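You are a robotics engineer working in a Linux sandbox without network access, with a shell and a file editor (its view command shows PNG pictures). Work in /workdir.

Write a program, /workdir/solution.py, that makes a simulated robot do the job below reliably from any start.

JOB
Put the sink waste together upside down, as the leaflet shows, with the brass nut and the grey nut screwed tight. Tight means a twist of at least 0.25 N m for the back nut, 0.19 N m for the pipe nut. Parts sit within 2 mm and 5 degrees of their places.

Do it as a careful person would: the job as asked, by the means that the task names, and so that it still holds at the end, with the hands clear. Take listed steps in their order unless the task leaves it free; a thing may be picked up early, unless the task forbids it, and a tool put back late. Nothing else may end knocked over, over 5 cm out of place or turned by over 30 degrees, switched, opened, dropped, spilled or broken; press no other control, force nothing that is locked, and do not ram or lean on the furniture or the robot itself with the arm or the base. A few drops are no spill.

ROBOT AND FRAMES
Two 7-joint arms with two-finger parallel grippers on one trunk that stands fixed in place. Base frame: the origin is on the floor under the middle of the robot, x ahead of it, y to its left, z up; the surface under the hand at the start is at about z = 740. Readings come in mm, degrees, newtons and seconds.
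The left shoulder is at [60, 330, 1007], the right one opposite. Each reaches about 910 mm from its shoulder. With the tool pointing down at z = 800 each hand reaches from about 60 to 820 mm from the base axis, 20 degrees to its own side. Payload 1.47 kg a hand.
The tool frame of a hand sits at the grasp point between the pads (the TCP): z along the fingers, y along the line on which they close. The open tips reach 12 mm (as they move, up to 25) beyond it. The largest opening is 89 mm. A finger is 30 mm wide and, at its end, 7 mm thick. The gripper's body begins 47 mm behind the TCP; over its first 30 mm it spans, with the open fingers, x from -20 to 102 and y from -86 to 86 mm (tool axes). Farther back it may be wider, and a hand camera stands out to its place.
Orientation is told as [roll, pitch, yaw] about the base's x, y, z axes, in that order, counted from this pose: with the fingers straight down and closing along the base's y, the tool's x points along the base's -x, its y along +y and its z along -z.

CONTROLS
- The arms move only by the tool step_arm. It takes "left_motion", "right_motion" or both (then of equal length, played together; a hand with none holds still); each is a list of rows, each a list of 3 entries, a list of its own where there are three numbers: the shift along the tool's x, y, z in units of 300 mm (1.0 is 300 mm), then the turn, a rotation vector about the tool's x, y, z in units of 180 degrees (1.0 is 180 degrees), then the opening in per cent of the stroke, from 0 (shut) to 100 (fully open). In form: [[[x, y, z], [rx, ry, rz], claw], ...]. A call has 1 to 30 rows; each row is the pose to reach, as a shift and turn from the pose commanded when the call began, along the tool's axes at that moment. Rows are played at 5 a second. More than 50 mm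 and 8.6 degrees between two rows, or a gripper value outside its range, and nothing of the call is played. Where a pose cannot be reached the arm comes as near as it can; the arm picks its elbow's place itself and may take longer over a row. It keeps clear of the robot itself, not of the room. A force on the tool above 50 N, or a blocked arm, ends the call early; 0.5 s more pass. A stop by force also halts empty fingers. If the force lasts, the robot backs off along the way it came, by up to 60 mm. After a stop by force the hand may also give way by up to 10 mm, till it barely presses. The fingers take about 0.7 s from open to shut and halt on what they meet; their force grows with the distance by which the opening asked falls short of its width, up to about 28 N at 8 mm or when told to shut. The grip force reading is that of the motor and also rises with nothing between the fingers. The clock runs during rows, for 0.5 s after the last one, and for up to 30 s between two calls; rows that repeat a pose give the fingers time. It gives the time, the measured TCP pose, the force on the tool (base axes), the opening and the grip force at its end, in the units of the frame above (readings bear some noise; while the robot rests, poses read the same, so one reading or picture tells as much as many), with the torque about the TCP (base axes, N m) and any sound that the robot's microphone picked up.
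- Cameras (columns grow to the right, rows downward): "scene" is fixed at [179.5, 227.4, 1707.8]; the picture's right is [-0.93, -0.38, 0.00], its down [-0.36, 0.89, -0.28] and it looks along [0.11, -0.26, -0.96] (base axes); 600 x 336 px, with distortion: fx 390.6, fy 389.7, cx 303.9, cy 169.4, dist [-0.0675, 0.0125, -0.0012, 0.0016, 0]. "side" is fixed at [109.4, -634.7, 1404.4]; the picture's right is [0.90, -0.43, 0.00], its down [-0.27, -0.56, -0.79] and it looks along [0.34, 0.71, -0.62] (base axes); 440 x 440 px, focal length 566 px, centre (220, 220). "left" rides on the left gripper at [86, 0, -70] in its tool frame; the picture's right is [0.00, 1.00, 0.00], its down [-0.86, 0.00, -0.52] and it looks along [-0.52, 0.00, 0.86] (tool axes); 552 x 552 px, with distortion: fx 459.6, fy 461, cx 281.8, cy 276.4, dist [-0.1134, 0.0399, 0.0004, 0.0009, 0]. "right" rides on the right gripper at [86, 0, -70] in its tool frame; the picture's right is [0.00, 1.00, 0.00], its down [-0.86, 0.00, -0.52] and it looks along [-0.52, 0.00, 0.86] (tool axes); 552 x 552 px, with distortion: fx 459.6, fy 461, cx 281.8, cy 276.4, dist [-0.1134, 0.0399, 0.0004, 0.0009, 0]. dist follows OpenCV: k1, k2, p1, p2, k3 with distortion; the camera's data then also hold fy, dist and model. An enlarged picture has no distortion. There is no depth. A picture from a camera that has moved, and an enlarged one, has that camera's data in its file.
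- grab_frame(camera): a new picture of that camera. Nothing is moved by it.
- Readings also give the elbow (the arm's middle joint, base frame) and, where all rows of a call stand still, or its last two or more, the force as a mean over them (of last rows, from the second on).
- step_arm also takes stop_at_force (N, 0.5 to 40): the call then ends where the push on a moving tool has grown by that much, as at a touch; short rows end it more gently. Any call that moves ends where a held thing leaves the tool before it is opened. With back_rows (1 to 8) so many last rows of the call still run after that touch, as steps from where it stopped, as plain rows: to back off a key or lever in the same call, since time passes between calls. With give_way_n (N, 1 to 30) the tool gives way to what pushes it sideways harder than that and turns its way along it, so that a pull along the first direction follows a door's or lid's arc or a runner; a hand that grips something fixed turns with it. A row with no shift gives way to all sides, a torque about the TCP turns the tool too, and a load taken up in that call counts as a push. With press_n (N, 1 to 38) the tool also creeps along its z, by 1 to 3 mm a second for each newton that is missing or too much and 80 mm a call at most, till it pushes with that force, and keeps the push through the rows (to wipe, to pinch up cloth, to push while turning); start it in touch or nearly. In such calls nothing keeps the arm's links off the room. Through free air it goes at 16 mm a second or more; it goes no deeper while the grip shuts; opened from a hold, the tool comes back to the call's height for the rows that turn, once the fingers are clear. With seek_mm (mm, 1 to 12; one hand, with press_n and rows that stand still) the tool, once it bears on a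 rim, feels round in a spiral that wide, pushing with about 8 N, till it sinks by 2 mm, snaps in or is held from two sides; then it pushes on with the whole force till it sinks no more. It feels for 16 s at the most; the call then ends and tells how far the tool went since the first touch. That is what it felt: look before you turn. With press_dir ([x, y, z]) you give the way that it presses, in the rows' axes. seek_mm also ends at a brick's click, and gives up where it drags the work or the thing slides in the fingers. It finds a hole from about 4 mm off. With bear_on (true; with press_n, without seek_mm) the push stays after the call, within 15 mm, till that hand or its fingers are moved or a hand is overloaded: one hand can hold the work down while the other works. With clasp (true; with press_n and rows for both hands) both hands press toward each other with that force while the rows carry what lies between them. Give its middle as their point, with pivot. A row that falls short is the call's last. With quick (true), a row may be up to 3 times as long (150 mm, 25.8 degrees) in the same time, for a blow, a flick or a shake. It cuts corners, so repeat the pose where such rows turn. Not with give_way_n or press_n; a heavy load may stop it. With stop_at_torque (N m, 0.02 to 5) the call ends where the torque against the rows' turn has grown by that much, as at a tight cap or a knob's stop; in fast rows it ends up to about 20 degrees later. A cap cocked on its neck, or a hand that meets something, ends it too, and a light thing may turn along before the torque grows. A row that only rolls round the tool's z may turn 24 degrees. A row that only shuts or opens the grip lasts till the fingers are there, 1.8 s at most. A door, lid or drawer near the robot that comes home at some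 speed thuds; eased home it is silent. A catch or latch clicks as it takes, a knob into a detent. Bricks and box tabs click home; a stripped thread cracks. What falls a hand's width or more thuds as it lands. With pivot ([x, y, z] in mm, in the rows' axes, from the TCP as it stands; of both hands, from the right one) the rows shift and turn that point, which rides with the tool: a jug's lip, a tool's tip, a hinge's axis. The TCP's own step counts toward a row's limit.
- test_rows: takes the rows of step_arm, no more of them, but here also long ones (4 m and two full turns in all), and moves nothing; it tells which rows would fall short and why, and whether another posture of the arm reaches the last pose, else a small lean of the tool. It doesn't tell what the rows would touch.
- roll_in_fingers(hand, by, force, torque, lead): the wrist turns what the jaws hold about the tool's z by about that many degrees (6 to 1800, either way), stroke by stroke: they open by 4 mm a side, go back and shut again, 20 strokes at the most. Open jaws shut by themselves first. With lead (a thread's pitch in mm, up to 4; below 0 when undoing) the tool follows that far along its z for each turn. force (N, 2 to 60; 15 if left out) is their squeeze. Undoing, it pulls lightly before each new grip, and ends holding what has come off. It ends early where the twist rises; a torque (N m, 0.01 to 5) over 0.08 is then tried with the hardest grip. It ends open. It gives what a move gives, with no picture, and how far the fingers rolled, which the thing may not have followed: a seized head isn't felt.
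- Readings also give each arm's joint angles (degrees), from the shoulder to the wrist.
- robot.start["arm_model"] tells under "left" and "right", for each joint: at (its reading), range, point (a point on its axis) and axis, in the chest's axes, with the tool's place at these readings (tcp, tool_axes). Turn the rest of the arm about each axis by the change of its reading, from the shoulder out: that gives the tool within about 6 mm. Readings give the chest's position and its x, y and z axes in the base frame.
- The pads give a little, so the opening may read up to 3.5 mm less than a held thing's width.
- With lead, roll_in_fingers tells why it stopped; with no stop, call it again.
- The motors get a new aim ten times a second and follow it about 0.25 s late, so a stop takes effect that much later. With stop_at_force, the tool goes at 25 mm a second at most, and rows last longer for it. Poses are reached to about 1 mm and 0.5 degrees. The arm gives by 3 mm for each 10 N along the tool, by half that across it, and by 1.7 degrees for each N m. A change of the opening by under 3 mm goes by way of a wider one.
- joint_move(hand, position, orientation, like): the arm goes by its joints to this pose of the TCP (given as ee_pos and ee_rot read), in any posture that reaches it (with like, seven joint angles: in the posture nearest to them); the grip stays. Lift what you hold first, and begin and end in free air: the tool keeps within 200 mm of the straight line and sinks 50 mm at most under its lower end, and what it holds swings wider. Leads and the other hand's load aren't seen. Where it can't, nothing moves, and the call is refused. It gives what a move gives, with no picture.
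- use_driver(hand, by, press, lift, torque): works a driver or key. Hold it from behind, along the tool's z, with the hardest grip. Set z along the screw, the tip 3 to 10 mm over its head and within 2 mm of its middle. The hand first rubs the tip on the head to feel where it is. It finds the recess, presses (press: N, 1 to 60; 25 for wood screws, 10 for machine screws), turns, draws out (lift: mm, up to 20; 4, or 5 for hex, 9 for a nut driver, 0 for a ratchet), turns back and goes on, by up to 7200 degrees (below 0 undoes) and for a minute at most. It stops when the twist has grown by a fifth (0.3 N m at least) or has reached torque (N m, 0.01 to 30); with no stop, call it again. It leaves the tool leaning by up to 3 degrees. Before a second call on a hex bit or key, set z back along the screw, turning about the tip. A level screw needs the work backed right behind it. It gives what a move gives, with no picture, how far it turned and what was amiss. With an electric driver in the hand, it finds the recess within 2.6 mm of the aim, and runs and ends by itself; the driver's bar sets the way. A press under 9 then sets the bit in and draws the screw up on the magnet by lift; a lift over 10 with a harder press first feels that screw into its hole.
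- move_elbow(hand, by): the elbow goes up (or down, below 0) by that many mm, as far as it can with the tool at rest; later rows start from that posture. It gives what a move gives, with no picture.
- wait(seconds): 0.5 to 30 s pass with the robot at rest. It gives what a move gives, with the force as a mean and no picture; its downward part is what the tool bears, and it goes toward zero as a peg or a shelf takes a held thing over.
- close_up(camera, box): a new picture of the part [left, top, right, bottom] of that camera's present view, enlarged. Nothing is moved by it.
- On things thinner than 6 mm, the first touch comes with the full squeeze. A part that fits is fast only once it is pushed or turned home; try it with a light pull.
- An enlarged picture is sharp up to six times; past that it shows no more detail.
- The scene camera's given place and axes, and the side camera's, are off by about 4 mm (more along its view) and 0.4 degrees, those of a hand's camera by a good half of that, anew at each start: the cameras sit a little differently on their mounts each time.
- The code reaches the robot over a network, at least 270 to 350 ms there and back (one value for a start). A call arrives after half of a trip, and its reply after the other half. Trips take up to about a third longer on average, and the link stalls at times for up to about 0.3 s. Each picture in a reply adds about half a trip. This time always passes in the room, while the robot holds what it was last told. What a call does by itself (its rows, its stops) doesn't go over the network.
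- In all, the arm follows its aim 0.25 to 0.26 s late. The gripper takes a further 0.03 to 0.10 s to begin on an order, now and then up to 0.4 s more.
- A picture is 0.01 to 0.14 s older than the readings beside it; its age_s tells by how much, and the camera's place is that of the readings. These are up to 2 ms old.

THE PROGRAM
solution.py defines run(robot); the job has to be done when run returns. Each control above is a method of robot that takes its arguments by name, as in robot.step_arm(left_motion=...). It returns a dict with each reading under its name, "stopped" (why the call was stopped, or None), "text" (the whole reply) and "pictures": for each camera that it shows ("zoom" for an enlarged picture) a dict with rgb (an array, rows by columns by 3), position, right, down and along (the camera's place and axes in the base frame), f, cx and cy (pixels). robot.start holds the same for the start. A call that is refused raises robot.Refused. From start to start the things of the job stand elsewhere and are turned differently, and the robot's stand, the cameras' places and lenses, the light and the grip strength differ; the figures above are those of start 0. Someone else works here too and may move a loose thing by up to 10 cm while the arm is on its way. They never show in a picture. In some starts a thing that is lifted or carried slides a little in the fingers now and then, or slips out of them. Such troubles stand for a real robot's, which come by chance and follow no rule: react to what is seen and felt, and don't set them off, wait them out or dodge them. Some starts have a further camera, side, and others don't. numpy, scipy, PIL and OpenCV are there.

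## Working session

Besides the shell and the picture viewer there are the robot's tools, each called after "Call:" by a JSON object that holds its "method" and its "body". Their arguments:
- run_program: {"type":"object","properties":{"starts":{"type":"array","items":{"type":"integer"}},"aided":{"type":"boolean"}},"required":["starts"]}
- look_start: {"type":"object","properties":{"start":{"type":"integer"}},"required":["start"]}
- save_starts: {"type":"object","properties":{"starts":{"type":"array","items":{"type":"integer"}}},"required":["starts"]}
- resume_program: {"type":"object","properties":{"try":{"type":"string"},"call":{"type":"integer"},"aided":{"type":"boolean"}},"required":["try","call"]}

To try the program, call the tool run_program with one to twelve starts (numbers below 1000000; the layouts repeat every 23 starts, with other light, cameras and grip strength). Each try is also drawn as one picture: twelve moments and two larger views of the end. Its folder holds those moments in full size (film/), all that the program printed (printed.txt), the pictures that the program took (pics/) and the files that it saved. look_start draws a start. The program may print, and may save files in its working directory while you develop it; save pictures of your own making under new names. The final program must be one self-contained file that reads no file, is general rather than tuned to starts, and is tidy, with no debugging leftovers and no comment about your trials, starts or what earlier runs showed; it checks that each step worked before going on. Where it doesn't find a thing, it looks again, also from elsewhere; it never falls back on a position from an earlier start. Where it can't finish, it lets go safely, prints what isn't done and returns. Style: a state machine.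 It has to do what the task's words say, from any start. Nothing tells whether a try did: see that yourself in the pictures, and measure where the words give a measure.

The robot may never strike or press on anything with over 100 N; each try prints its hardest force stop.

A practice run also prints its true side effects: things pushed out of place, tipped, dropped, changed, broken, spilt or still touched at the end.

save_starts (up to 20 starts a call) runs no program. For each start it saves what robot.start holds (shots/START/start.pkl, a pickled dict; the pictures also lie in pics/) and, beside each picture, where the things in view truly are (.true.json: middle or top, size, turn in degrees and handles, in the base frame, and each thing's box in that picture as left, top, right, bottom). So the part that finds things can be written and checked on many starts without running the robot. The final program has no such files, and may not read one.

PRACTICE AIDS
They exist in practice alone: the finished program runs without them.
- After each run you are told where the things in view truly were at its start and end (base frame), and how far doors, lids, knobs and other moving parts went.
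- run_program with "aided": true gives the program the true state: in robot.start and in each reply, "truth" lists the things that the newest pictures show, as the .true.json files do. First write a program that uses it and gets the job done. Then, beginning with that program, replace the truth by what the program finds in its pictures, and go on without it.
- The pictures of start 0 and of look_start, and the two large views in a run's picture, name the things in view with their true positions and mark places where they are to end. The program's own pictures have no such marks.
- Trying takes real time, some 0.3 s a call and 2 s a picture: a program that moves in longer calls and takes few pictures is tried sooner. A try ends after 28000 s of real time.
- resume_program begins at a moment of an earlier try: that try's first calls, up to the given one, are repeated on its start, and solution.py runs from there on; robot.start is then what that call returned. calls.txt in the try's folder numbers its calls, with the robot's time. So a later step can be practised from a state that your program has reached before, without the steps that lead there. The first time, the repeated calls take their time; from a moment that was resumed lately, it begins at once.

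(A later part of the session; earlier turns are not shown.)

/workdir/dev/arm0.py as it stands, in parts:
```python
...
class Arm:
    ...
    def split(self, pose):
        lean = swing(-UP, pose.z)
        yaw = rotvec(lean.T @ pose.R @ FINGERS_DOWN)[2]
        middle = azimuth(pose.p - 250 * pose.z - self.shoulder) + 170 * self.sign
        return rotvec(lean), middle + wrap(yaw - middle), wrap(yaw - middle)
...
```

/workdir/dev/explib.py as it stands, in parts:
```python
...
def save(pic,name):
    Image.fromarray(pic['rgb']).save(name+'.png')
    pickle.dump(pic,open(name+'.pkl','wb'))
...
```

Call:
{"method": "run_program", "body": {"starts": [46,47,48,49,50,51,52,53,54,55,56,57], "aided": true}}

```text
start 46: the program ran to its end; ended at 103 s after 62 calls; force stops 0; side effects: none; picture: runs/016_start46/film.png
truly, at the start (base frame, mm): rubber washer middle [430.0, 175.0, 758.0], turned -90.0 degrees; fibre washer middle [335.0, 175.0, 758.0], turned -90.0 degrees; collar seal middle [236.0, 165.0, 747.0], turned 45.0 degrees; tail pipe middle [373.0, -180.0, 795.0], turned 45.0 degrees; trap nut middle [247.0, -183.0, 750.0], turned -47.0 degrees; cone seal middle [321.0, 93.0, 755.0], turned 125.0 degrees; back nut middle [425.0, 87.0, 755.0], turned -90.0 degrees; pipe nut middle [479.0, -26.0, 761.0], turned 148.0 degrees; sink waste middle [380.0, -10.0, 771.0], turned -90.0 degrees; teal cloth middle [383.0, 334.0, 758.0]; parts board middle [380.0, -10.0, 748.0], turned -90.0 degrees; leaflet middle [667.0, -13.0, 873.0], turned -91.0 degrees; orange towel middle [624.0, 346.0, 760.0]; linen tray middle [480.0, -390.0, 763.0], turned -90.0 degrees
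truly, at the end (base frame, mm): rubber washer middle [430.0, 175.0, 758.0], turned -90.0 degrees; fibre washer middle [335.0, 175.0, 758.0], turned -90.0 degrees; collar seal middle [236.0, 165.0, 747.0], turned 45.0 degrees; tail pipe middle [373.0, -180.0, 795.0], turned 45.0 degrees; trap nut middle [247.0, -183.0, 750.0], turned -47.0 degrees; cone seal middle [321.0, 93.0, 755.0], turned 125.0 degrees; back nut middle [425.0, 87.0, 755.0], turned -90.0 degrees; pipe nut middle [479.0, -26.0, 761.0], turned 148.0 degrees; teal cloth middle [383.0, 334.0, 758.0]; linen tray middle [480.0, -390.0, 763.0], turned -90.0 degrees; divider middle [390.0, -550.0, 774.0], turned 0.0 degrees; divider middle [390.0, -595.0, 774.0], turned 0.0 degrees; slotted block middle [390.0, -595.0, 749.0], turned 0.0 degrees; divider middle [390.0, -640.0, 774.0], turned 0.0 degrees; orange towel middle [624.0, 346.0, 760.0]

start 47: the program ran to its end; ended at 101 s after 62 calls; force stops 0; side effects: none; picture: runs/016_start47/film.png
truly, at the start (base frame, mm): rubber washer middle [580.0, 125.0, 758.0], turned -90.0 degrees; fibre washer middle [485.0, 125.0, 758.0], turned -90.0 degrees; collar seal middle [399.0, 141.0, 747.0], turned -53.0 degrees; tail pipe middle [389.0, -280.0, 787.0], turned -146.0 degrees; trap nut middle [549.0, -162.0, 758.0], turned -23.0 degrees; cone seal middle [418.0, -124.0, 752.0], turned -74.0 degrees; back nut middle [575.0, 37.0, 755.0], turned -90.0 degrees; pipe nut middle [398.0, -22.0, 753.0], turned -171.0 degrees; sink waste middle [530.0, -60.0, 771.0], turned -90.0 degrees; parts board middle [530.0, -60.0, 748.0], turned -90.0 degrees; teal cloth middle [533.0, 284.0, 758.0]; leaflet middle [828.0, -73.0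, 873.0], turned -105.0 degrees
truly, at the end (base frame, mm): rubber washer middle [580.0, 125.0, 758.0], turned -90.0 degrees; fibre washer middle [485.0, 125.0, 758.0], turned -90.0 degrees; collar seal middle [399.0, 141.0, 747.0], turned -53.0 degrees; tail pipe middle [389.0, -280.0, 787.0], turned -146.0 degrees; trap nut middle [549.0, -162.0, 758.0], turned -23.0 degrees; cone seal middle [418.0, -124.0, 752.0], turned -74.0 degrees; back nut middle [575.0, 37.0, 755.0], turned -90.0 degrees; pipe nut middle [398.0, -22.0, 753.0], turned -171.0 degrees; teal cloth middle [533.0, 284.0, 758.0]; divider middle [540.0, -600.0, 774.0], turned 0.0 degrees; linen tray middle [630.0, -440.0, 763.0], turned -90.0 degrees; divider middle [540.0, -645.0, 774.0], turned 0.0 degrees
   SHORT [-11.9   8.   -2.1] None

start 48: the program ran to its end; ended at 97 s after 62 calls; force stops 0; side effects: none; picture: runs/016_start48/film.png
truly, at the start (base frame, mm): rubber washer middle [430.0, 175.0, 758.0], turned -90.0 degrees; fibre washer middle [335.0, 175.0, 758.0], turned -90.0 degrees; collar seal middle [271.0, -95.0, 752.0], turned -78.0 degrees; tail pipe middle [529.0, -9.0, 758.0], turned -109.0 degrees; trap nut middle [359.0, -148.0, 758.0], turned 119.0 degrees; cone seal middle [238.0, -210.0, 747.0], turned -89.0 degrees; back nut middle [425.0, 87.0, 755.0], turned -90.0 degrees; pipe nut middle [273.0, 31.0, 759.0], turned 21.0 degrees; sink waste middle [380.0, -10.0, 771.0], turned -90.0 degrees; parts board middle [380.0, -10.0, 748.0], turned -90.0 degrees; teal cloth middle [383.0, 334.0, 758.0]; leaflet middle [680.0, -9.0, 873.0], turned -80.0 degrees; linen tray middle [480.0, -390.0, 763.0], turned -90.0 degrees; orange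 towel middle [624.0, 346.0, 760.0]
truly, at the end (base frame, mm): rubber washer middle [430.0, 175.0, 758.0], turned -90.0 degrees; fibre washer middle [335.0, 175.0, 758.0], turned -90.0 degrees; collar seal middle [271.0, -95.0, 752.0], turned -78.0 degrees; tail pipe middle [529.0, -9.0, 758.0], turned -109.0 degrees; trap nut middle [359.0, -148.0, 758.0], turned 119.0 degrees; cone seal middle [238.0, -210.0, 747.0], turned -89.0 degrees; back nut middle [425.0, 87.0, 755.0], turned -90.0 degrees; pipe nut middle [273.0, 31.0, 759.0], turned 21.0 degrees; teal cloth middle [383.0, 334.0, 758.0]; linen tray middle [480.0, -390.0, 763.0], turned -90.0 degrees; divider middle [390.0, -550.0, 774.0], turned 0.0 degrees; divider middle [390.0, -595.0, 774.0], turned 0.0 degrees; slotted block middle [390.0, -595.0, 749.0], turned 0.0 degrees; divider middle [390.0, -640.0, 774.0], turned 0.0 degrees; orange towel middle [624.0, 346.0, 760.0]

start 49: the program ran to its end; ended at 103 s after 62 calls; force stops 0; side effects: none; picture: runs/016_start49/film.png
truly, at the start (base frame, mm): rubber washer middle [630.0, 75.0, 758.0], turned -90.0 degrees; fibre washer middle [535.0, 75.0, 758.0], turned -90.0 degrees; collar seal middle [473.0, -38.0, 753.0], turned -99.0 degrees; tail pipe middle [491.0, -299.0, 795.0], turned -62.0 degrees; trap nut middle [670.0, -111.0, 758.0], turned 9.0 degrees; cone seal middle [695.0, -302.0, 752.0], turned -81.0 degrees; back nut middle [625.0, -13.0, 755.0], turned -90.0 degrees; pipe nut middle [467.0, -141.0, 758.0], turned 103.0 degrees; teal cloth middle [583.0, 234.0, 758.0]; sink waste middle [580.0, -110.0, 771.0], turned -90.0 degrees; parts board middle [580.0, -110.0, 748.0], turned -90.0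 degrees; linen tray middle [680.0, -490.0, 763.0], turned -90.0 degrees; leaflet middle [854.0, -102.0, 873.0], turned -89.0 degrees; divider middle [590.0, -650.0, 774.0], turned 0.0 degrees
truly, at the end (base frame, mm): rubber washer middle [630.0, 75.0, 758.0], turned -90.0 degrees; fibre washer middle [535.0, 75.0, 758.0], turned -90.0 degrees; collar seal middle [473.0, -38.0, 753.0], turned -99.0 degrees; tail pipe middle [491.0, -299.0, 795.0], turned -62.0 degrees; trap nut middle [670.0, -111.0, 758.0], turned 9.0 degrees; cone seal middle [695.0, -302.0, 752.0], turned -81.0 degrees; back nut middle [625.0, -13.0, 755.0], turned -90.0 degrees; pipe nut middle [467.0, -141.0, 758.0], turned 103.0 degrees; teal cloth middle [583.0, 234.0, 758.0]
   SHORT [-31.9  24.7  -0.3] None
   SHORT [ 0.  29.5 20.5] None

start 50: the program ran to its end; ended at 101 s after 62 calls; force stops 0; side effects: none; picture: runs/016_start50/film.png
truly, at the start (base frame, mm): rubber washer middle [430.0, 175.0, 758.0], turned -90.0 degrees; fibre washer middle [335.0, 175.0, 758.0], turned -90.0 degrees; collar seal middle [283.0, -49.0, 755.0], turned 109.0 degrees; tail pipe middle [464.0, -54.0, 795.0], turned 36.0 degrees; trap nut middle [468.0, -202.0, 758.0], turned -66.0 degrees; cone seal middle [351.0, -162.0, 755.0], turned -26.0 degrees; back nut middle [425.0, 87.0, 755.0], turned -90.0 degrees; pipe nut middle [262.0, -176.0, 758.0], turned 13.0 degrees; sink waste middle [380.0, -10.0, 771.0], turned -90.0 degrees; parts board middle [380.0, -10.0, 748.0], turned -90.0 degrees; teal cloth middle [383.0, 334.0, 758.0]; leaflet middle [660.0, -45.0, 873.0], turned -95.0 degrees; orange towel middle [624.0, 346.0, 760.0]
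truly, at the end (base frame, mm): rubber washer middle [430.0, 175.0, 758.0], turned -90.0 degrees; fibre washer middle [335.0, 175.0, 758.0], turned -90.0 degrees; collar seal middle [283.0, -49.0, 755.0], turned 109.0 degrees; tail pipe middle [464.0, -54.0, 795.0], turned 36.0 degrees; trap nut middle [468.0, -202.0, 758.0], turned -66.0 degrees; cone seal middle [351.0, -162.0, 755.0], turned -26.0 degrees; back nut middle [425.0, 87.0, 755.0], turned -90.0 degrees; pipe nut middle [262.0, -176.0, 758.0], turned 13.0 degrees; teal cloth middle [383.0, 334.0, 758.0]; linen tray middle [480.0, -390.0, 763.0], turned -90.0 degrees; divider middle [390.0, -550.0, 774.0], turned 0.0 degrees; divider middle [390.0, -595.0, 774.0], turned 0.0 degrees; slotted block middle [390.0, -595.0, 749.0], turned 0.0 degrees; divider middle [390.0, -640.0, 774.0], turned 0.0 degrees; orange towel middle [624.0, 346.0, 760.0]

start 51: the program ran to its end; ended at 101 s after 62 calls; force stops 0; side effects: none; picture: runs/016_start51/film.png
truly, at the start (base frame, mm): rubber washer middle [430.0, 175.0, 758.0], turned -90.0 degrees; fibre washer middle [335.0, 175.0, 758.0], turned -90.0 degrees; collar seal middle [296.0, 6.0, 755.0], turned -117.0 degrees; tail pipe middle [229.0, -109.0, 787.0], turned -88.0 degrees; trap nut middle [416.0, -185.0, 758.0], turned 88.0 degrees; cone seal middle [269.0, -198.0, 752.0], turned 151.0 degrees; back nut middle [380.0, 85.0, 755.0], turned 16.0 degrees; pipe nut middle [484.0, -97.0, 760.0], turned 145.0 degrees; sink waste middle [380.0, -10.0, 771.0], turned -90.0 degrees; leaflet middle [643.0, -41.0, 873.0], turned -88.0 degrees; parts board middle [380.0, -10.0, 748.0], turned -90.0 degrees; teal cloth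 middle [383.0, 334.0, 758.0]; linen tray middle [480.0, -390.0, 763.0], turned -90.0 degrees; orange towel middle [624.0, 346.0, 760.0]
truly, at the end (base frame, mm): rubber washer middle [430.0, 175.0, 758.0], turned -90.0 degrees; fibre washer middle [335.0, 175.0, 758.0], turned -90.0 degrees; collar seal middle [296.0, 6.0, 755.0], turned -117.0 degrees; tail pipe middle [229.0, -109.0, 787.0], turned -88.0 degrees; trap nut middle [416.0, -185.0, 758.0], turned 88.0 degrees; cone seal middle [269.0, -198.0, 752.0], turned 151.0 degrees; back nut middle [380.0, 85.0, 755.0], turned 16.0 degrees; pipe nut middle [484.0, -97.0, 760.0], turned 145.0 degrees; teal cloth middle [383.0, 334.0, 758.0]; linen tray middle [480.0, -390.0, 763.0], turned -90.0 degrees; divider middle [390.0, -550.0, 774.0], turned 0.0 degrees; divider middle [390.0, -595.0, 774.0], turned 0.0 degrees; slotted block middle [390.0, -595.0, 749.0], turned 0.0 degrees; divider middle [390.0, -640.0, 774.0], turned 0.0 degrees; orange towel middle [624.0, 346.0, 760.0]

start 52: the program ran to its end; ended at 97 s after 62 calls; force stops 0; side effects: none; picture: runs/016_start52/film.png
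truly, at the start (base frame, mm): rubber washer middle [430.0, 225.0, 758.0], turned -90.0 degrees; fibre washer middle [335.0, 225.0, 758.0], turned -90.0 degrees; collar seal middle [433.0, 140.0, 755.0], turned -101.0 degrees; tail pipe middle [524.0, -31.0, 758.0], turned 98.0 degrees; trap nut middle [393.0, -157.0, 758.0], turned -175.0 degrees; cone seal middle [310.0, -177.0, 755.0], turned -38.0 degrees; back nut middle [262.0, 55.0, 753.0], turned -46.0 degrees; pipe nut middle [305.0, -73.0, 761.0], turned -112.0 degrees; sink waste middle [380.0, 40.0, 771.0], turned -90.0 degrees; parts board middle [380.0, 40.0, 748.0], turned -90.0 degrees; teal cloth middle [383.0, 384.0, 758.0]; leaflet middle [665.0, 40.0, 873.0], turned -82.0 degrees; linen tray middle [480.0, -340.0, 763.0], turned -90.0 degrees; orange towel middle [624.0, 396.0, 760.0]
truly, at the end (base frame, mm): rubber washer middle [430.0, 225.0, 758.0], turned -90.0 degrees; fibre washer middle [335.0, 225.0, 758.0], turned -90.0 degrees; collar seal middle [433.0, 140.0, 755.0], turned -101.0 degrees; tail pipe middle [524.0, -31.0, 758.0], turned 98.0 degrees; trap nut middle [393.0, -157.0, 758.0], turned -175.0 degrees; cone seal middle [310.0, -177.0, 755.0], turned -38.0 degrees; back nut middle [262.0, 55.0, 753.0], turned -46.0 degrees; pipe nut middle [305.0, -73.0, 761.0], turned -112.0 degrees; teal cloth middle [383.0, 384.0, 758.0]; divider middle [390.0, -500.0, 774.0], turned 0.0 degrees; linen tray middle [480.0, -340.0, 763.0], turned -90.0 degrees; divider middle [390.0, -545.0, 774.0], turned 0.0 degrees; slotted block middle [390.0, -545.0, 749.0], turned 0.0 degrees; divider middle [390.0, -590.0, 774.0], turned 0.0 degrees; orange towel middle [624.0, 396.0, 760.0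]; sink waste middle [380.0, 40.0, 771.0], turned -90.0 degrees

start 53: the program ran to its end; ended at 100 s after 62 calls; force stops 0; side effects: none; picture: runs/016_start53/film.png
truly, at the start (base frame, mm): rubber washer middle [480.0, 225.0, 758.0], turned -90.0 degrees; fibre washer middle [385.0, 225.0, 758.0], turned -90.0 degrees; collar seal middle [344.0, 125.0, 755.0], turned 178.0 degrees; tail pipe middle [268.0, -50.0, 758.0], turned 95.0 degrees; trap nut middle [522.0, -163.0, 758.0], turned 131.0 degrees; cone seal middle [433.0, -79.0, 755.0], turned -74.0 degrees; back nut middle [535.0, 93.0, 755.0], turned 177.0 degrees; pipe nut middle [308.0, -122.0, 757.0], turned -177.0 degrees; sink waste middle [430.0, 40.0, 771.0], turned -90.0 degrees; parts board middle [430.0, 40.0, 748.0], turned -90.0 degrees; leaflet middle [696.0, 17.0, 873.0], turned -93.0 degrees; teal cloth middle [433.0, 384.0, 758.0]; linen tray middle [530.0, -340.0, 763.0], turned -90.0 degrees; orange towel middle [674.0, 396.0, 760.0]
truly, at the end (base frame, mm): rubber washer middle [480.0, 225.0, 758.0], turned -90.0 degrees; fibre washer middle [385.0, 225.0, 758.0], turned -90.0 degrees; collar seal middle [344.0, 125.0, 755.0], turned 178.0 degrees; tail pipe middle [268.0, -50.0, 758.0], turned 95.0 degrees; trap nut middle [522.0, -163.0, 758.0], turned 131.0 degrees; cone seal middle [433.0, -79.0, 755.0], turned -74.0 degrees; back nut middle [535.0, 93.0, 755.0], turned 177.0 degrees; pipe nut middle [308.0, -122.0, 757.0], turned -177.0 degrees; teal cloth middle [433.0, 384.0, 758.0]; divider middle [440.0, -500.0, 774.0], turned 0.0 degrees; divider middle [440.0, -545.0, 774.0], turned 0.0 degrees; linen tray middle [530.0, -340.0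, 763.0], turned -90.0 degrees; slotted block middle [440.0, -545.0, 749.0], turned 0.0 degrees; divider middle [440.0, -590.0, 774.0], turned 0.0 degrees; sink waste middle [430.0, 40.0, 771.0], turned -90.0 degrees; orange towel middle [674.0, 396.0, 760.0]

start 54: the program ran to its end; ended at 101 s after 62 calls; force stops 0; side effects: none; picture: runs/016_start54/film.png
truly, at the start (base frame, mm): rubber washer middle [580.0, 125.0, 758.0], turned -90.0 degrees; fibre washer middle [485.0, 125.0, 758.0], turned -90.0 degrees; collar seal middle [410.0, -95.0, 748.0], turned 102.0 degrees; tail pipe middle [392.0, -256.0, 787.0], turned 144.0 degrees; trap nut middle [615.0, -163.0, 758.0], turned 151.0 degrees; cone seal middle [405.0, -182.0, 747.0], turned 146.0 degrees; back nut middle [624.0, -47.0, 755.0], turned 72.0 degrees; pipe nut middle [396.0, 21.0, 753.0], turned -51.0 degrees; sink waste middle [530.0, -60.0, 771.0], turned -90.0 degrees; parts board middle [530.0, -60.0, 748.0], turned -90.0 degrees; teal cloth middle [533.0, 284.0, 758.0]; leaflet middle [806.0, -67.0, 873.0], turned -88.0 degrees; linen tray middle [630.0, -440.0, 763.0], turned -90.0 degrees; orange towel middle [774.0, 296.0, 760.0]
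truly, at the end (base frame, mm): rubber washer middle [580.0, 125.0, 758.0], turned -90.0 degrees; fibre washer middle [485.0, 125.0, 758.0], turned -90.0 degrees; collar seal middle [410.0, -95.0, 748.0], turned 102.0 degrees; tail pipe middle [392.0, -256.0, 787.0], turned 144.0 degrees; trap nut middle [615.0, -163.0, 758.0], turned 151.0 degrees; cone seal middle [405.0, -182.0, 747.0], turned 146.0 degrees; back nut middle [624.0, -47.0, 755.0], turned 72.0 degrees; pipe nut middle [396.0, 21.0, 753.0], turned -51.0 degrees; teal cloth middle [533.0, 284.0, 758.0]; divider middle [540.0, -600.0, 774.0], turned 0.0 degrees; linen tray middle [630.0, -440.0, 763.0], turned -90.0 degrees; divider middle [540.0, -645.0, 774.0], turned 0.0 degrees
   SHORT [-10.5  10.8  -1. ] None

start 55: the program ran to its end; ended at 101 s after 62 calls; force stops 0; side effects: none; picture: runs/016_start55/film.png
truly, at the start (base frame, mm): rubber washer middle [430.0, 175.0, 758.0], turned -90.0 degrees; fibre washer middle [335.0, 175.0, 758.0], turned -90.0 degrees; collar seal middle [302.0, 83.0, 755.0], turned 29.0 degrees; tail pipe middle [364.0, -143.0, 795.0], turned 138.0 degrees; trap nut middle [454.0, -222.0, 758.0], turned 103.0 degrees; cone seal middle [364.0, -210.0, 755.0], turned 5.0 degrees; back nut middle [293.0, -47.0, 755.0], turned 93.0 degrees; pipe nut middle [275.0, -171.0, 760.0], turned -117.0 degrees; sink waste middle [380.0, -10.0, 771.0], turned -90.0 degrees; parts board middle [380.0, -10.0, 748.0], turned -90.0 degrees; linen tray middle [480.0, -390.0, 763.0], turned -90.0 degrees; teal cloth middle [383.0, 334.0, 758.0]; leaflet middle [675.0, -12.0, 873.0], turned -103.0 degrees; orange towel middle [624.0, 346.0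, 760.0]; divider middle [390.0, -550.0, 774.0], turned 0.0 degrees
truly, at the end (base frame, mm): rubber washer middle [430.0, 175.0, 758.0], turned -90.0 degrees; fibre washer middle [335.0, 175.0, 758.0], turned -90.0 degrees; collar seal middle [302.0, 83.0, 755.0], turned 29.0 degrees; tail pipe middle [364.0, -143.0, 795.0], turned 138.0 degrees; trap nut middle [454.0, -222.0, 758.0], turned 103.0 degrees; cone seal middle [364.0, -210.0, 755.0], turned 5.0 degrees; back nut middle [293.0, -47.0, 755.0], turned 93.0 degrees; pipe nut middle [275.0, -171.0, 760.0], turned -117.0 degrees; teal cloth middle [383.0, 334.0, 758.0]; linen tray middle [480.0, -390.0, 763.0], turned -90.0 degrees; divider middle [390.0, -550.0, 774.0], turned 0.0 degrees; divider middle [390.0, -595.0, 774.0], turned 0.0 degrees; slotted block middle [390.0, -595.0, 749.0], turned 0.0 degrees; divider middle [390.0, -640.0, 774.0], turned 0.0 degrees; orange towel middle [624.0, 346.0, 760.0]

start 56: the program ran to its end; ended at 101 s after 62 calls; force stops 0; side effects: none; picture: runs/016_start56/film.png
truly, at the start (base frame, mm): rubber washer middle [480.0, 175.0, 758.0], turned -90.0 degrees; fibre washer middle [385.0, 175.0, 758.0], turned -90.0 degrees; collar seal middle [535.0, 54.0, 754.0], turned 39.0 degrees; tail pipe middle [276.0, -164.0, 758.0], turned -87.0 degrees; trap nut middle [425.0, -203.0, 758.0], turned 81.0 degrees; cone seal middle [322.0, 13.0, 753.0], turned -40.0 degrees; back nut middle [509.0, -115.0, 755.0], turned 69.0 degrees; pipe nut middle [508.0, -233.0, 761.0], turned -174.0 degrees; sink waste middle [430.0, -10.0, 771.0], turned -90.0 degrees; parts board middle [430.0, -10.0, 748.0], turned -90.0 degrees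; teal cloth middle [433.0, 334.0, 758.0]; leaflet middle [698.0, -31.0, 873.0], turned -92.0 degrees; orange towel middle [674.0, 346.0, 760.0]; linen tray middle [530.0, -390.0, 763.0], turned -90.0 degrees
truly, at the end (base frame, mm): rubber washer middle [480.0, 175.0, 758.0], turned -90.0 degrees; fibre washer middle [385.0, 175.0, 758.0], turned -90.0 degrees; collar seal middle [535.0, 54.0, 754.0], turned 39.0 degrees; tail pipe middle [276.0, -164.0, 758.0], turned -87.0 degrees; trap nut middle [425.0, -203.0, 758.0], turned 81.0 degrees; cone seal middle [322.0, 13.0, 753.0], turned -40.0 degrees; back nut middle [509.0, -115.0, 755.0], turned 69.0 degrees; pipe nut middle [508.0, -233.0, 761.0], turned -174.0 degrees; teal cloth middle [433.0, 334.0, 758.0]; divider middle [440.0, -550.0, 774.0], turned 0.0 degrees; linen tray middle [530.0, -390.0, 763.0], turned -90.0 degrees; divider middle [440.0, -595.0, 774.0], turned 0.0 degrees; slotted block middle [440.0, -595.0, 749.0], turned 0.0 degrees; divider middle [440.0, -640.0, 774.0], turned 0.0 degrees; orange towel middle [674.0, 346.0, 760.0]

start 57: the program ran to its end; ended at 102 s after 62 calls; force stops 0; side effects: none; picture: runs/016_start57/film.png
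truly, at the start (base frame, mm): rubber washer middle [480.0, 225.0, 758.0], turned -90.0 degrees; fibre washer middle [385.0, 225.0, 758.0], turned -90.0 degrees; collar seal middle [306.0, 12.0, 747.0], turned -159.0 degrees; tail pipe middle [424.0, -131.0, 795.0], turned -29.0 degrees; trap nut middle [289.0, -93.0, 750.0], turned -171.0 degrees; cone seal middle [534.0, -167.0, 754.0], turned -173.0 degrees; back nut middle [475.0, 137.0, 755.0], turned -90.0 degrees; pipe nut middle [357.0, 143.0, 761.0], turned -13.0 degrees; sink waste middle [430.0, 40.0, 771.0], turned -90.0 degrees; parts board middle [430.0, 40.0, 748.0], turned -90.0 degrees; leaflet middle [717.0, 24.0, 873.0], turned -84.0 degrees; teal cloth middle [433.0, 384.0, 758.0]; linen tray middle [530.0, -340.0, 763.0], turned -90.0 degrees; orange towel middle [674.0, 396.0, 760.0]
truly, at the end (base frame, mm): rubber washer middle [480.0, 225.0, 758.0], turned -90.0 degrees; fibre washer middle [385.0, 225.0, 758.0], turned -90.0 degrees; collar seal middle [306.0, 12.0, 747.0], turned -159.0 degrees; tail pipe middle [424.0, -131.0, 795.0], turned -29.0 degrees; trap nut middle [289.0, -93.0, 750.0], turned -171.0 degrees; cone seal middle [534.0, -167.0, 754.0], turned -173.0 degrees; back nut middle [475.0, 137.0, 755.0], turned -90.0 degrees; pipe nut middle [357.0, 143.0, 761.0], turned -13.0 degrees; teal cloth middle [433.0, 384.0, 758.0]; divider middle [440.0, -500.0, 774.0], turned 0.0 degrees; divider middle [440.0, -545.0, 774.0], turned 0.0 degrees; linen tray middle [530.0, -340.0, 763.0], turned -90.0 degrees; slotted block middle [440.0, -545.0, 749.0], turned 0.0 degrees; divider middle [440.0, -590.0, 774.0], turned 0.0 degrees; sink waste middle [430.0, 40.0, 771.0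], turned -90.0 degrees
```

Call:
{"method": "run_program", "body": {"starts": [58,59,60,61,62,63,64,65,66,67,68], "aided": true}}

```text
start 58: the program ran to its end; ended at 98 s after 62 calls; force stops 0; side effects: none; picture: runs/017_start58/film.png
truly, at the start (base frame, mm): rubber washer middle [430.0, 175.0, 758.0], turned -90.0 degrees; fibre washer middle [335.0, 175.0, 758.0], turned -90.0 degrees; collar seal middle [330.0, 90.0, 755.0], turned -90.0 degrees; tail pipe middle [346.0, -192.0, 795.0], turned 81.0 degrees; trap nut middle [466.0, -28.0, 758.0], turned -58.0 degrees; cone seal middle [290.0, 20.0, 755.0], turned 100.0 degrees; back nut middle [425.0, 87.0, 755.0], turned -90.0 degrees; pipe nut middle [269.0, -214.0, 759.0], turned 145.0 degrees; sink waste middle [380.0, -10.0, 771.0], turned -90.0 degrees; teal cloth middle [383.0, 334.0, 758.0]; parts board middle [380.0, -10.0, 748.0], turned -90.0 degrees; leaflet middle [664.0, -2.0, 873.0], turned -86.0 degrees; orange towel middle [624.0, 346.0, 760.0]
truly, at the end (base frame, mm): rubber washer middle [430.0, 175.0, 758.0], turned -90.0 degrees; fibre washer middle [335.0, 175.0, 758.0], turned -90.0 degrees; collar seal middle [330.0, 90.0, 755.0], turned -90.0 degrees; tail pipe middle [346.0, -192.0, 795.0], turned 81.0 degrees; trap nut middle [466.0, -28.0, 758.0], turned -58.0 degrees; cone seal middle [290.0, 20.0, 755.0], turned 100.0 degrees; back nut middle [425.0, 87.0, 755.0], turned -90.0 degrees; pipe nut middle [269.0, -214.0, 759.0], turned 145.0 degrees; teal cloth middle [383.0, 334.0, 758.0]; linen tray middle [480.0, -390.0, 763.0], turned -90.0 degrees; divider middle [390.0, -550.0, 774.0], turned 0.0 degrees; divider middle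 [390.0, -595.0, 774.0], turned 0.0 degrees; slotted block middle [390.0, -595.0, 749.0], turned 0.0 degrees; divider middle [390.0, -640.0, 774.0], turned 0.0 degrees; orange towel middle [624.0, 346.0, 760.0]

start 59: the program ran to its end; ended at 99 s after 62 calls; force stops 0; side effects: none; picture: runs/017_start59/film.png
truly, at the start (base frame, mm): rubber washer middle [430.0, 175.0, 758.0], turned -90.0 degrees; fibre washer middle [335.0, 175.0, 758.0], turned -90.0 degrees; collar seal middle [240.0, 38.0, 747.0], turned -147.0 degrees; tail pipe middle [372.0, -111.0, 795.0], turned -144.0 degrees; trap nut middle [245.0, -207.0, 750.0], turned -90.0 degrees; cone seal middle [368.0, -180.0, 755.0], turned 28.0 degrees; back nut middle [425.0, 87.0, 755.0], turned -90.0 degrees; pipe nut middle [297.0, -67.0, 761.0], turned 10.0 degrees; linen tray middle [480.0, -390.0, 763.0], turned -90.0 degrees; leaflet middle [652.0, -16.0, 873.0], turned -97.0 degrees; teal cloth middle [383.0, 334.0, 758.0]; sink waste middle [380.0, -10.0, 771.0], turned -90.0 degrees; parts board middle [380.0, -10.0, 748.0], turned -90.0 degrees; orange towel middle [624.0, 346.0, 760.0]; divider middle [390.0, -550.0, 774.0], turned 0.0 degrees
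truly, at the end (base frame, mm): rubber washer middle [430.0, 175.0, 758.0], turned -90.0 degrees; fibre washer middle [335.0, 175.0, 758.0], turned -90.0 degrees; collar seal middle [240.0, 38.0, 747.0], turned -147.0 degrees; tail pipe middle [372.0, -111.0, 795.0], turned -144.0 degrees; trap nut middle [245.0, -207.0, 750.0], turned -90.0 degrees; cone seal middle [368.0, -180.0, 755.0], turned 28.0 degrees; back nut middle [425.0, 87.0, 755.0], turned -90.0 degrees; pipe nut middle [297.0, -67.0, 761.0], turned 10.0 degrees; teal cloth middle [383.0, 334.0, 758.0]; linen tray middle [480.0, -390.0, 763.0], turned -90.0 degrees; divider middle [390.0, -550.0, 774.0], turned 0.0 degrees; divider middle [390.0, -595.0, 774.0], turned 0.0 degrees; slotted block middle [390.0, -595.0, 749.0], turned 0.0 degrees; divider middle [390.0, -640.0, 774.0], turned 0.0 degrees; orange towel middle [624.0, 346.0, 760.0]

start 60: the program ran to its end; ended at 103 s after 62 calls; force stops 0; side effects: none; picture: runs/017_start60/film.png
truly, at the start (base frame, mm): rubber washer middle [480.0, 225.0, 758.0], turned -90.0 degrees; fibre washer middle [385.0, 225.0, 758.0], turned -90.0 degrees; collar seal middle [289.0, 62.0, 747.0], turned -91.0 degrees; tail pipe middle [284.0, -12.0, 787.0], turned 87.0 degrees; trap nut middle [499.0, -102.0, 758.0], turned 69.0 degrees; cone seal middle [292.0, -120.0, 747.0], turned 86.0 degrees; back nut middle [475.0, 137.0, 755.0], turned -90.0 degrees; pipe nut middle [404.0, -47.0, 761.0], turned -64.0 degrees; sink waste middle [430.0, 40.0, 771.0], turned -90.0 degrees; parts board middle [430.0, 40.0, 748.0], turned -90.0 degrees; teal cloth middle [433.0, 384.0, 758.0]; linen tray middle [530.0, -340.0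, 763.0], turned -90.0 degrees; leaflet middle [703.0, 36.0, 873.0], turned -87.0 degrees
truly, at the end (base frame, mm): rubber washer middle [480.0, 225.0, 758.0], turned -90.0 degrees; fibre washer middle [385.0, 225.0, 758.0], turned -90.0 degrees; collar seal middle [289.0, 62.0, 747.0], turned -91.0 degrees; tail pipe middle [284.0, -12.0, 787.0], turned 87.0 degrees; trap nut middle [499.0, -102.0, 758.0], turned 69.0 degrees; cone seal middle [292.0, -120.0, 747.0], turned 86.0 degrees; back nut middle [475.0, 137.0, 755.0], turned -90.0 degrees; pipe nut middle [404.0, -47.0, 761.0], turned -64.0 degrees; teal cloth middle [433.0, 384.0, 758.0]; divider middle [440.0, -500.0, 774.0], turned 0.0 degrees; divider middle [440.0, -545.0, 774.0], turned 0.0 degrees; linen tray middle [530.0, -340.0, 763.0], turned -90.0 degrees; slotted block middle [440.0, -545.0, 749.0], turned 0.0 degrees; divider middle [440.0, -590.0, 774.0], turned 0.0 degrees; sink waste middle [430.0, 40.0, 771.0], turned -90.0 degrees

start 61: the program ran to its end; ended at 99 s after 62 calls; force stops 0; side effects: none; picture: runs/017_start61/film.png
truly, at the start (base frame, mm): rubber washer middle [430.0, 175.0, 758.0], turned -90.0 degrees; fibre washer middle [335.0, 175.0, 758.0], turned -90.0 degrees; collar seal middle [230.0, 217.0, 747.0], turned -97.0 degrees; tail pipe middle [478.0, -79.0, 795.0], turned 74.0 degrees; trap nut middle [459.0, -166.0, 758.0], turned -169.0 degrees; cone seal middle [268.0, -73.0, 752.0], turned 1.0 degrees; back nut middle [264.0, 53.0, 753.0], turned -174.0 degrees; pipe nut middle [237.0, -232.0, 753.0], turned -8.0 degrees; leaflet middle [636.0, -30.0, 873.0], turned -90.0 degrees; sink waste middle [380.0, -10.0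, 771.0], turned -90.0 degrees; parts board middle [380.0, -10.0, 748.0], turned -90.0 degrees; teal cloth middle [383.0, 334.0, 758.0]; linen tray middle [480.0, -390.0, 763.0], turned -90.0 degrees; orange towel middle [624.0, 346.0, 760.0]
truly, at the end (base frame, mm): rubber washer middle [430.0, 175.0, 758.0], turned -90.0 degrees; fibre washer middle [335.0, 175.0, 758.0], turned -90.0 degrees; collar seal middle [230.0, 217.0, 747.0], turned -97.0 degrees; tail pipe middle [478.0, -79.0, 795.0], turned 74.0 degrees; trap nut middle [459.0, -166.0, 758.0], turned -169.0 degrees; cone seal middle [268.0, -73.0, 752.0], turned 1.0 degrees; back nut middle [264.0, 53.0, 753.0], turned -174.0 degrees; pipe nut middle [237.0, -232.0, 753.0], turned -8.0 degrees; teal cloth middle [383.0, 334.0, 758.0]; linen tray middle [480.0, -390.0, 763.0], turned -90.0 degrees; divider middle [390.0, -550.0, 774.0], turned 0.0 degrees; divider middle [390.0, -595.0, 774.0], turned 0.0 degrees; slotted block middle [390.0, -595.0, 749.0], turned 0.0 degrees; divider middle [390.0, -640.0, 774.0], turned 0.0 degrees; orange towel middle [624.0, 346.0, 760.0]

start 62: the program ran to its end; ended at 98 s after 62 calls; force stops 0; side effects: none; picture: runs/017_start62/film.png
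truly, at the start (base frame, mm): rubber washer middle [480.0, 175.0, 758.0], turned -90.0 degrees; fibre washer middle [385.0, 175.0, 758.0], turned -90.0 degrees; collar seal middle [543.0, -109.0, 752.0], turned -134.0 degrees; tail pipe middle [338.0, -220.0, 795.0], turned 149.0 degrees; trap nut middle [509.0, -204.0, 758.0], turned 83.0 degrees; cone seal middle [295.0, -45.0, 747.0], turned 9.0 degrees; back nut middle [475.0, 87.0, 755.0], turned -90.0 degrees; pipe nut middle [337.0, -123.0, 761.0], turned 28.0 degrees; teal cloth middle [433.0, 334.0, 758.0]; sink waste middle [430.0, -10.0, 771.0], turned -90.0 degrees; parts board middle [430.0, -10.0, 748.0], turned -90.0 degrees; linen tray middle [530.0, -390.0, 763.0], turned -90.0 degrees; orange towel middle [674.0, 346.0, 760.0]; leaflet middle [726.0, -37.0, 873.0], turned -97.0 degrees
truly, at the end (base frame, mm): rubber washer middle [480.0, 175.0, 758.0], turned -90.0 degrees; fibre washer middle [385.0, 175.0, 758.0], turned -90.0 degrees; collar seal middle [543.0, -109.0, 752.0], turned -134.0 degrees; tail pipe middle [338.0, -220.0, 795.0], turned 149.0 degrees; trap nut middle [509.0, -204.0, 758.0], turned 83.0 degrees; cone seal middle [295.0, -45.0, 747.0], turned 9.0 degrees; back nut middle [475.0, 87.0, 755.0], turned -90.0 degrees; pipe nut middle [337.0, -123.0, 761.0], turned 28.0 degrees; teal cloth middle [433.0, 334.0, 758.0]; divider middle [440.0, -550.0, 774.0], turned 0.0 degrees; linen tray middle [530.0, -390.0, 763.0], turned -90.0 degrees; divider middle [440.0, -595.0, 774.0], turned 0.0 degrees; slotted block middle [440.0, -595.0, 749.0], turned 0.0 degrees; divider middle [440.0, -640.0, 774.0], turned 0.0 degrees

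start 63: the program ran to its end; ended at 104 s after 62 calls; force stops 0; side effects: none; picture: runs/017_start63/film.png
truly, at the start (base frame, mm): rubber washer middle [430.0, 275.0, 758.0], turned -90.0 degrees; fibre washer middle [335.0, 275.0, 758.0], turned -90.0 degrees; collar seal middle [462.0, 91.0, 755.0], turned -134.0 degrees; tail pipe middle [259.0, -82.0, 787.0], turned 167.0 degrees; trap nut middle [359.0, 2.0, 758.0], turned 26.0 degrees; cone seal middle [401.0, -126.0, 755.0], turned 136.0 degrees; back nut middle [425.0, 187.0, 755.0], turned -90.0 degrees; pipe nut middle [242.0, 104.0, 753.0], turned 80.0 degrees; sink waste middle [380.0, 90.0, 771.0], turned -90.0 degrees; parts board middle [380.0, 90.0, 748.0], turned -90.0 degrees; leaflet middle [635.0, 71.0, 873.0], turned -86.0 degrees; teal cloth middle [383.0, 434.0, 758.0]; linen tray middle [480.0, -290.0, 763.0], turned -90.0 degrees; orange towel middle [624.0, 446.0, 760.0]
truly, at the end (base frame, mm): rubber washer middle [430.0, 275.0, 758.0], turned -90.0 degrees; fibre washer middle [335.0, 275.0, 758.0], turned -90.0 degrees; collar seal middle [462.0, 91.0, 755.0], turned -134.0 degrees; tail pipe middle [259.0, -82.0, 787.0], turned 167.0 degrees; trap nut middle [359.0, 2.0, 758.0], turned 26.0 degrees; cone seal middle [401.0, -126.0, 755.0], turned 136.0 degrees; back nut middle [425.0, 187.0, 755.0], turned -90.0 degrees; pipe nut middle [242.0, 104.0, 753.0], turned 80.0 degrees; divider middle [390.0, -450.0, 774.0], turned 0.0 degrees; teal cloth middle [383.0, 434.0, 758.0]; divider middle [390.0, -495.0, 774.0], turned 0.0 degrees; divider middle [390.0, -540.0, 774.0], turned 0.0 degrees; slotted block middle [390.0, -495.0, 749.0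], turned 0.0 degrees; linen tray middle [480.0, -290.0, 763.0], turned -90.0 degrees; sink waste middle [380.0, 90.0, 771.0], turned -90.0 degrees; parts board middle [380.0, 90.0, 748.0], turned -90.0 degrees

start 64: the program ran to its end; ended at 101 s after 62 calls; force stops 0; side effects: none; picture: runs/017_start64/film.png
truly, at the start (base frame, mm): rubber washer middle [580.0, 125.0, 758.0], turned -90.0 degrees; fibre washer middle [485.0, 125.0, 758.0], turned -90.0 degrees; collar seal middle [396.0, 38.0, 747.0], turned 103.0 degrees; tail pipe middle [614.0, -220.0, 795.0], turned 0.0 degrees; trap nut middle [626.0, -86.0, 758.0], turned -144.0 degrees; cone seal middle [419.0, -157.0, 752.0], turned -165.0 degrees; back nut middle [575.0, 37.0, 755.0], turned -90.0 degrees; pipe nut middle [514.0, -239.0, 761.0], turned 107.0 degrees; teal cloth middle [533.0, 284.0, 758.0]; sink waste middle [530.0, -60.0, 771.0], turned -90.0 degrees; parts board middle [530.0, -60.0, 748.0], turned -90.0 degrees
truly, at the end (base frame, mm): rubber washer middle [580.0, 125.0, 758.0], turned -90.0 degrees; fibre washer middle [485.0, 125.0, 758.0], turned -90.0 degrees; collar seal middle [396.0, 38.0, 747.0], turned 103.0 degrees; tail pipe middle [614.0, -220.0, 795.0], turned 0.0 degrees; trap nut middle [626.0, -86.0, 758.0], turned -144.0 degrees; cone seal middle [419.0, -157.0, 752.0], turned -165.0 degrees; back nut middle [575.0, 37.0, 755.0], turned -90.0 degrees; pipe nut middle [514.0, -239.0, 761.0], turned 107.0 degrees; teal cloth middle [533.0, 284.0, 758.0]; divider middle [540.0, -600.0, 774.0], turned 0.0 degrees; linen tray middle [630.0, -440.0, 763.0], turned -90.0 degrees; divider middle [540.0, -645.0, 774.0],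 turned 0.0 degrees
   SHORT [-11.5   9.3  -0.6] None

start 65: the program ran to its end; ended at 109 s after 64 calls; force stops 0; side effects: none; picture: runs/017_start65/film.png
truly, at the start (base frame, mm): rubber washer middle [480.0, 275.0, 758.0], turned -90.0 degrees; fibre washer middle [385.0, 275.0, 758.0], turned -90.0 degrees; collar seal middle [358.0, 114.0, 755.0], turned -89.0 degrees; tail pipe middle [527.0, -95.0, 795.0], turned -4.0 degrees; trap nut middle [394.0, 182.0, 758.0], turned -173.0 degrees; cone seal middle [289.0, -106.0, 747.0], turned 120.0 degrees; back nut middle [491.0, 182.0, 755.0], turned 178.0 degrees; pipe nut middle [324.0, 21.0, 760.0], turned 55.0 degrees; teal cloth middle [433.0, 434.0, 758.0]; orange towel middle [674.0, 446.0, 760.0]; sink waste middle [430.0, 90.0, 771.0], turned -90.0 degrees; parts board middle [430.0, 90.0, 748.0], turned -90.0 degrees; leaflet middle [713.0, 56.0, 873.0], turned -95.0 degrees; linen tray middle [530.0, -290.0, 763.0], turned -90.0 degrees
truly, at the end (base frame, mm): rubber washer middle [480.0, 275.0, 758.0], turned -90.0 degrees; fibre washer middle [385.0, 275.0, 758.0], turned -90.0 degrees; collar seal middle [358.0, 114.0, 755.0], turned -89.0 degrees; tail pipe middle [527.0, -95.0, 795.0], turned -4.0 degrees; trap nut middle [394.0, 182.0, 758.0], turned -173.0 degrees; cone seal middle [289.0, -106.0, 747.0], turned 120.0 degrees; back nut middle [491.0, 182.0, 755.0], turned 178.0 degrees; pipe nut middle [324.0, 21.0, 760.0], turned 55.0 degrees; divider middle [440.0, -450.0, 774.0], turned 0.0 degrees; teal cloth middle [433.0, 434.0, 758.0]; divider middle [440.0, -495.0, 774.0], turned 0.0 degrees; divider middle [440.0, -540.0, 774.0], turned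 0.0 degrees; slotted block middle [440.0, -495.0, 749.0], turned 0.0 degrees; linen tray middle [530.0, -290.0, 763.0], turned -90.0 degrees; sink waste middle [430.0, 90.0, 771.0], turned -90.0 degrees; parts board middle [430.0, 90.0, 748.0], turned -90.0 degrees

start 66: the program ran to its end; ended at 99 s after 62 calls; force stops 0; side effects: none; picture: runs/017_start66/film.png
truly, at the start (base frame, mm): rubber washer middle [580.0, 125.0, 758.0], turned -90.0 degrees; fibre washer middle [485.0, 125.0, 758.0], turned -90.0 degrees; collar seal middle [447.0, -120.0, 755.0], turned -140.0 degrees; tail pipe middle [607.0, -228.0, 795.0], turned -126.0 degrees; trap nut middle [638.0, -41.0, 756.0], turned -5.0 degrees; cone seal middle [388.0, -186.0, 747.0], turned 176.0 degrees; back nut middle [575.0, 37.0, 755.0], turned -90.0 degrees; pipe nut middle [433.0, -30.0, 761.0], turned -153.0 degrees; sink waste middle [530.0, -60.0, 771.0], turned -90.0 degrees; parts board middle [530.0, -60.0, 748.0], turned -90.0 degrees; teal cloth middle [533.0, 284.0, 758.0]; linen tray middle [630.0, -440.0, 763.0], turned -90.0 degrees
truly, at the end (base frame, mm): rubber washer middle [580.0, 125.0, 758.0], turned -90.0 degrees; fibre washer middle [485.0, 125.0, 758.0], turned -90.0 degrees; collar seal middle [447.0, -120.0, 755.0], turned -140.0 degrees; tail pipe middle [607.0, -228.0, 795.0], turned -126.0 degrees; trap nut middle [638.0, -41.0, 756.0], turned -5.0 degrees; cone seal middle [388.0, -186.0, 747.0], turned 176.0 degrees; back nut middle [575.0, 37.0, 755.0], turned -90.0 degrees; pipe nut middle [433.0, -30.0, 761.0], turned -153.0 degrees; teal cloth middle [533.0, 284.0, 758.0]; divider middle [540.0, -600.0, 774.0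], turned 0.0 degrees; linen tray middle [630.0, -440.0, 763.0], turned -90.0 degrees; divider middle [540.0, -645.0, 774.0], turned 0.0 degrees
   SHORT [-11.4   9.2  -2.2] None

start 67: the program ran to its end; ended at 100 s after 62 calls; force stops 0; side effects: none; picture: runs/017_start67/film.png
truly, at the start (base frame, mm): rubber washer middle [530.0, 175.0, 758.0], turned -90.0 degrees; fibre washer middle [435.0, 175.0, 758.0], turned -90.0 degrees; collar seal middle [567.0, 55.0, 755.0], turned 10.0 degrees; tail pipe middle [493.0, -123.0, 795.0], turned -153.0 degrees; trap nut middle [537.0, -213.0, 758.0], turned 94.0 degrees; cone seal middle [366.0, 63.0, 752.0], turned -60.0 degrees; back nut middle [578.0, -20.0, 755.0], turned 94.0 degrees; pipe nut middle [388.0, -188.0, 761.0], turned 42.0 degrees; sink waste middle [480.0, -10.0, 771.0], turned -90.0 degrees; parts board middle [480.0, -10.0, 748.0], turned -90.0 degrees; teal cloth middle [483.0, 334.0, 758.0]; leaflet middle [755.0, -36.0, 873.0], turned -86.0 degrees; linen tray middle [580.0, -390.0, 763.0], turned -90.0 degrees
truly, at the end (base frame, mm): rubber washer middle [530.0, 175.0, 758.0], turned -90.0 degrees; fibre washer middle [435.0, 175.0, 758.0], turned -90.0 degrees; collar seal middle [567.0, 55.0, 755.0], turned 10.0 degrees; tail pipe middle [493.0, -123.0, 795.0], turned -153.0 degrees; trap nut middle [537.0, -213.0, 758.0], turned 94.0 degrees; cone seal middle [366.0, 63.0, 752.0], turned -60.0 degrees; back nut middle [578.0, -20.0, 755.0], turned 94.0 degrees; pipe nut middle [388.0, -188.0, 761.0], turned 42.0 degrees; teal cloth middle [483.0, 334.0, 758.0]; divider middle [490.0, -550.0, 774.0], turned 0.0 degrees; linen tray middle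 [580.0, -390.0, 763.0], turned -90.0 degrees; divider middle [490.0, -595.0, 774.0], turned 0.0 degrees; slotted block middle [490.0, -595.0, 749.0], turned 0.0 degrees; divider middle [490.0, -640.0, 774.0], turned 0.0 degrees

start 68: the program ran to its end; ended at 100 s after 62 calls; force stops 0; side effects: none; picture: runs/017_start68/film.png
truly, at the start (base frame, mm): rubber washer middle [480.0, 225.0, 758.0], turned -90.0 degrees; fibre washer middle [385.0, 225.0, 758.0], turned -90.0 degrees; collar seal middle [546.0, 116.0, 748.0], turned 95.0 degrees; tail pipe middle [278.0, 18.0, 758.0], turned 95.0 degrees; trap nut middle [454.0, -175.0, 758.0], turned -107.0 degrees; cone seal middle [529.0, 11.0, 755.0], turned 77.0 degrees; back nut middle [320.0, 107.0, 754.0], turned 168.0 degrees; pipe nut middle [346.0, -137.0, 761.0], turned -31.0 degrees; teal cloth middle [433.0, 384.0, 758.0]; sink waste middle [430.0, 40.0, 771.0], turned -90.0 degrees; orange towel middle [674.0, 396.0, 760.0]; parts board middle [430.0, 40.0, 748.0], turned -90.0 degrees; leaflet middle [704.0, 30.0, 873.0], turned -97.0 degrees; linen tray middle [530.0, -340.0, 763.0], turned -90.0 degrees
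truly, at the end (base frame, mm): rubber washer middle [480.0, 225.0, 758.0], turned -90.0 degrees; fibre washer middle [385.0, 225.0, 758.0], turned -90.0 degrees; collar seal middle [546.0, 116.0, 748.0], turned 95.0 degrees; tail pipe middle [278.0, 18.0, 758.0], turned 95.0 degrees; trap nut middle [454.0, -175.0, 758.0], turned -107.0 degrees; cone seal middle [529.0, 11.0, 755.0], turned 77.0 degrees; back nut middle [320.0, 107.0, 754.0], turned 168.0 degrees; pipe nut middle [346.0, -137.0, 761.0], turned -31.0 degrees; teal cloth middle [433.0, 384.0, 758.0]; divider middle [440.0, -500.0, 774.0], turned 0.0 degrees; divider middle [440.0, -545.0, 774.0], turned 0.0 degrees; linen tray middle [530.0, -340.0, 763.0], turned -90.0 degrees; slotted block middle [440.0, -545.0, 749.0], turned 0.0 degrees; divider middle [440.0, -590.0, 774.0], turned 0.0 degrees; sink waste middle [430.0, 40.0, 771.0], turned -90.0 degrees; parts board middle [430.0, 40.0, 748.0], turned -90.0 degrees
```

```bash
cd /workdir; cat > dev/mont2.py <<'EOF'
import pickle,sys,glob
from PIL import Image,ImageDraw
# usage: mont2.py out cols size key[,key] starts...
out,cols,S,keys=sys.argv[1],int(sys.argv[2]),int(sys.argv[3]),sys.argv[4].split(',')
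ims=[]
for s in sys.argv[5:]:
    d,T=pickle.load(open(glob.glob(f'runs/01[567]_start{s}/data.pkl')[0],'rb'))
    for k in keys:
        im=Image.fromarray(d[k]['pic']['rgb']).resize((S,S),Image.LANCZOS); ImageDraw.Draw(im).text((3,3),f'{s} {k}',fill=(255,255,0)); ims.append(im)
M=Image.new('RGB',(S*cols,S*((len(ims)+cols-1)//cols)))
for k,im in enumerate(ims): M.paste(im,(k%cols*S,k//cols*S))
M.save(out)
EOF
python3 dev/mont2.py view/a.png 6 320 survey_right $(seq 46 68)
```

```text
(no output)
```

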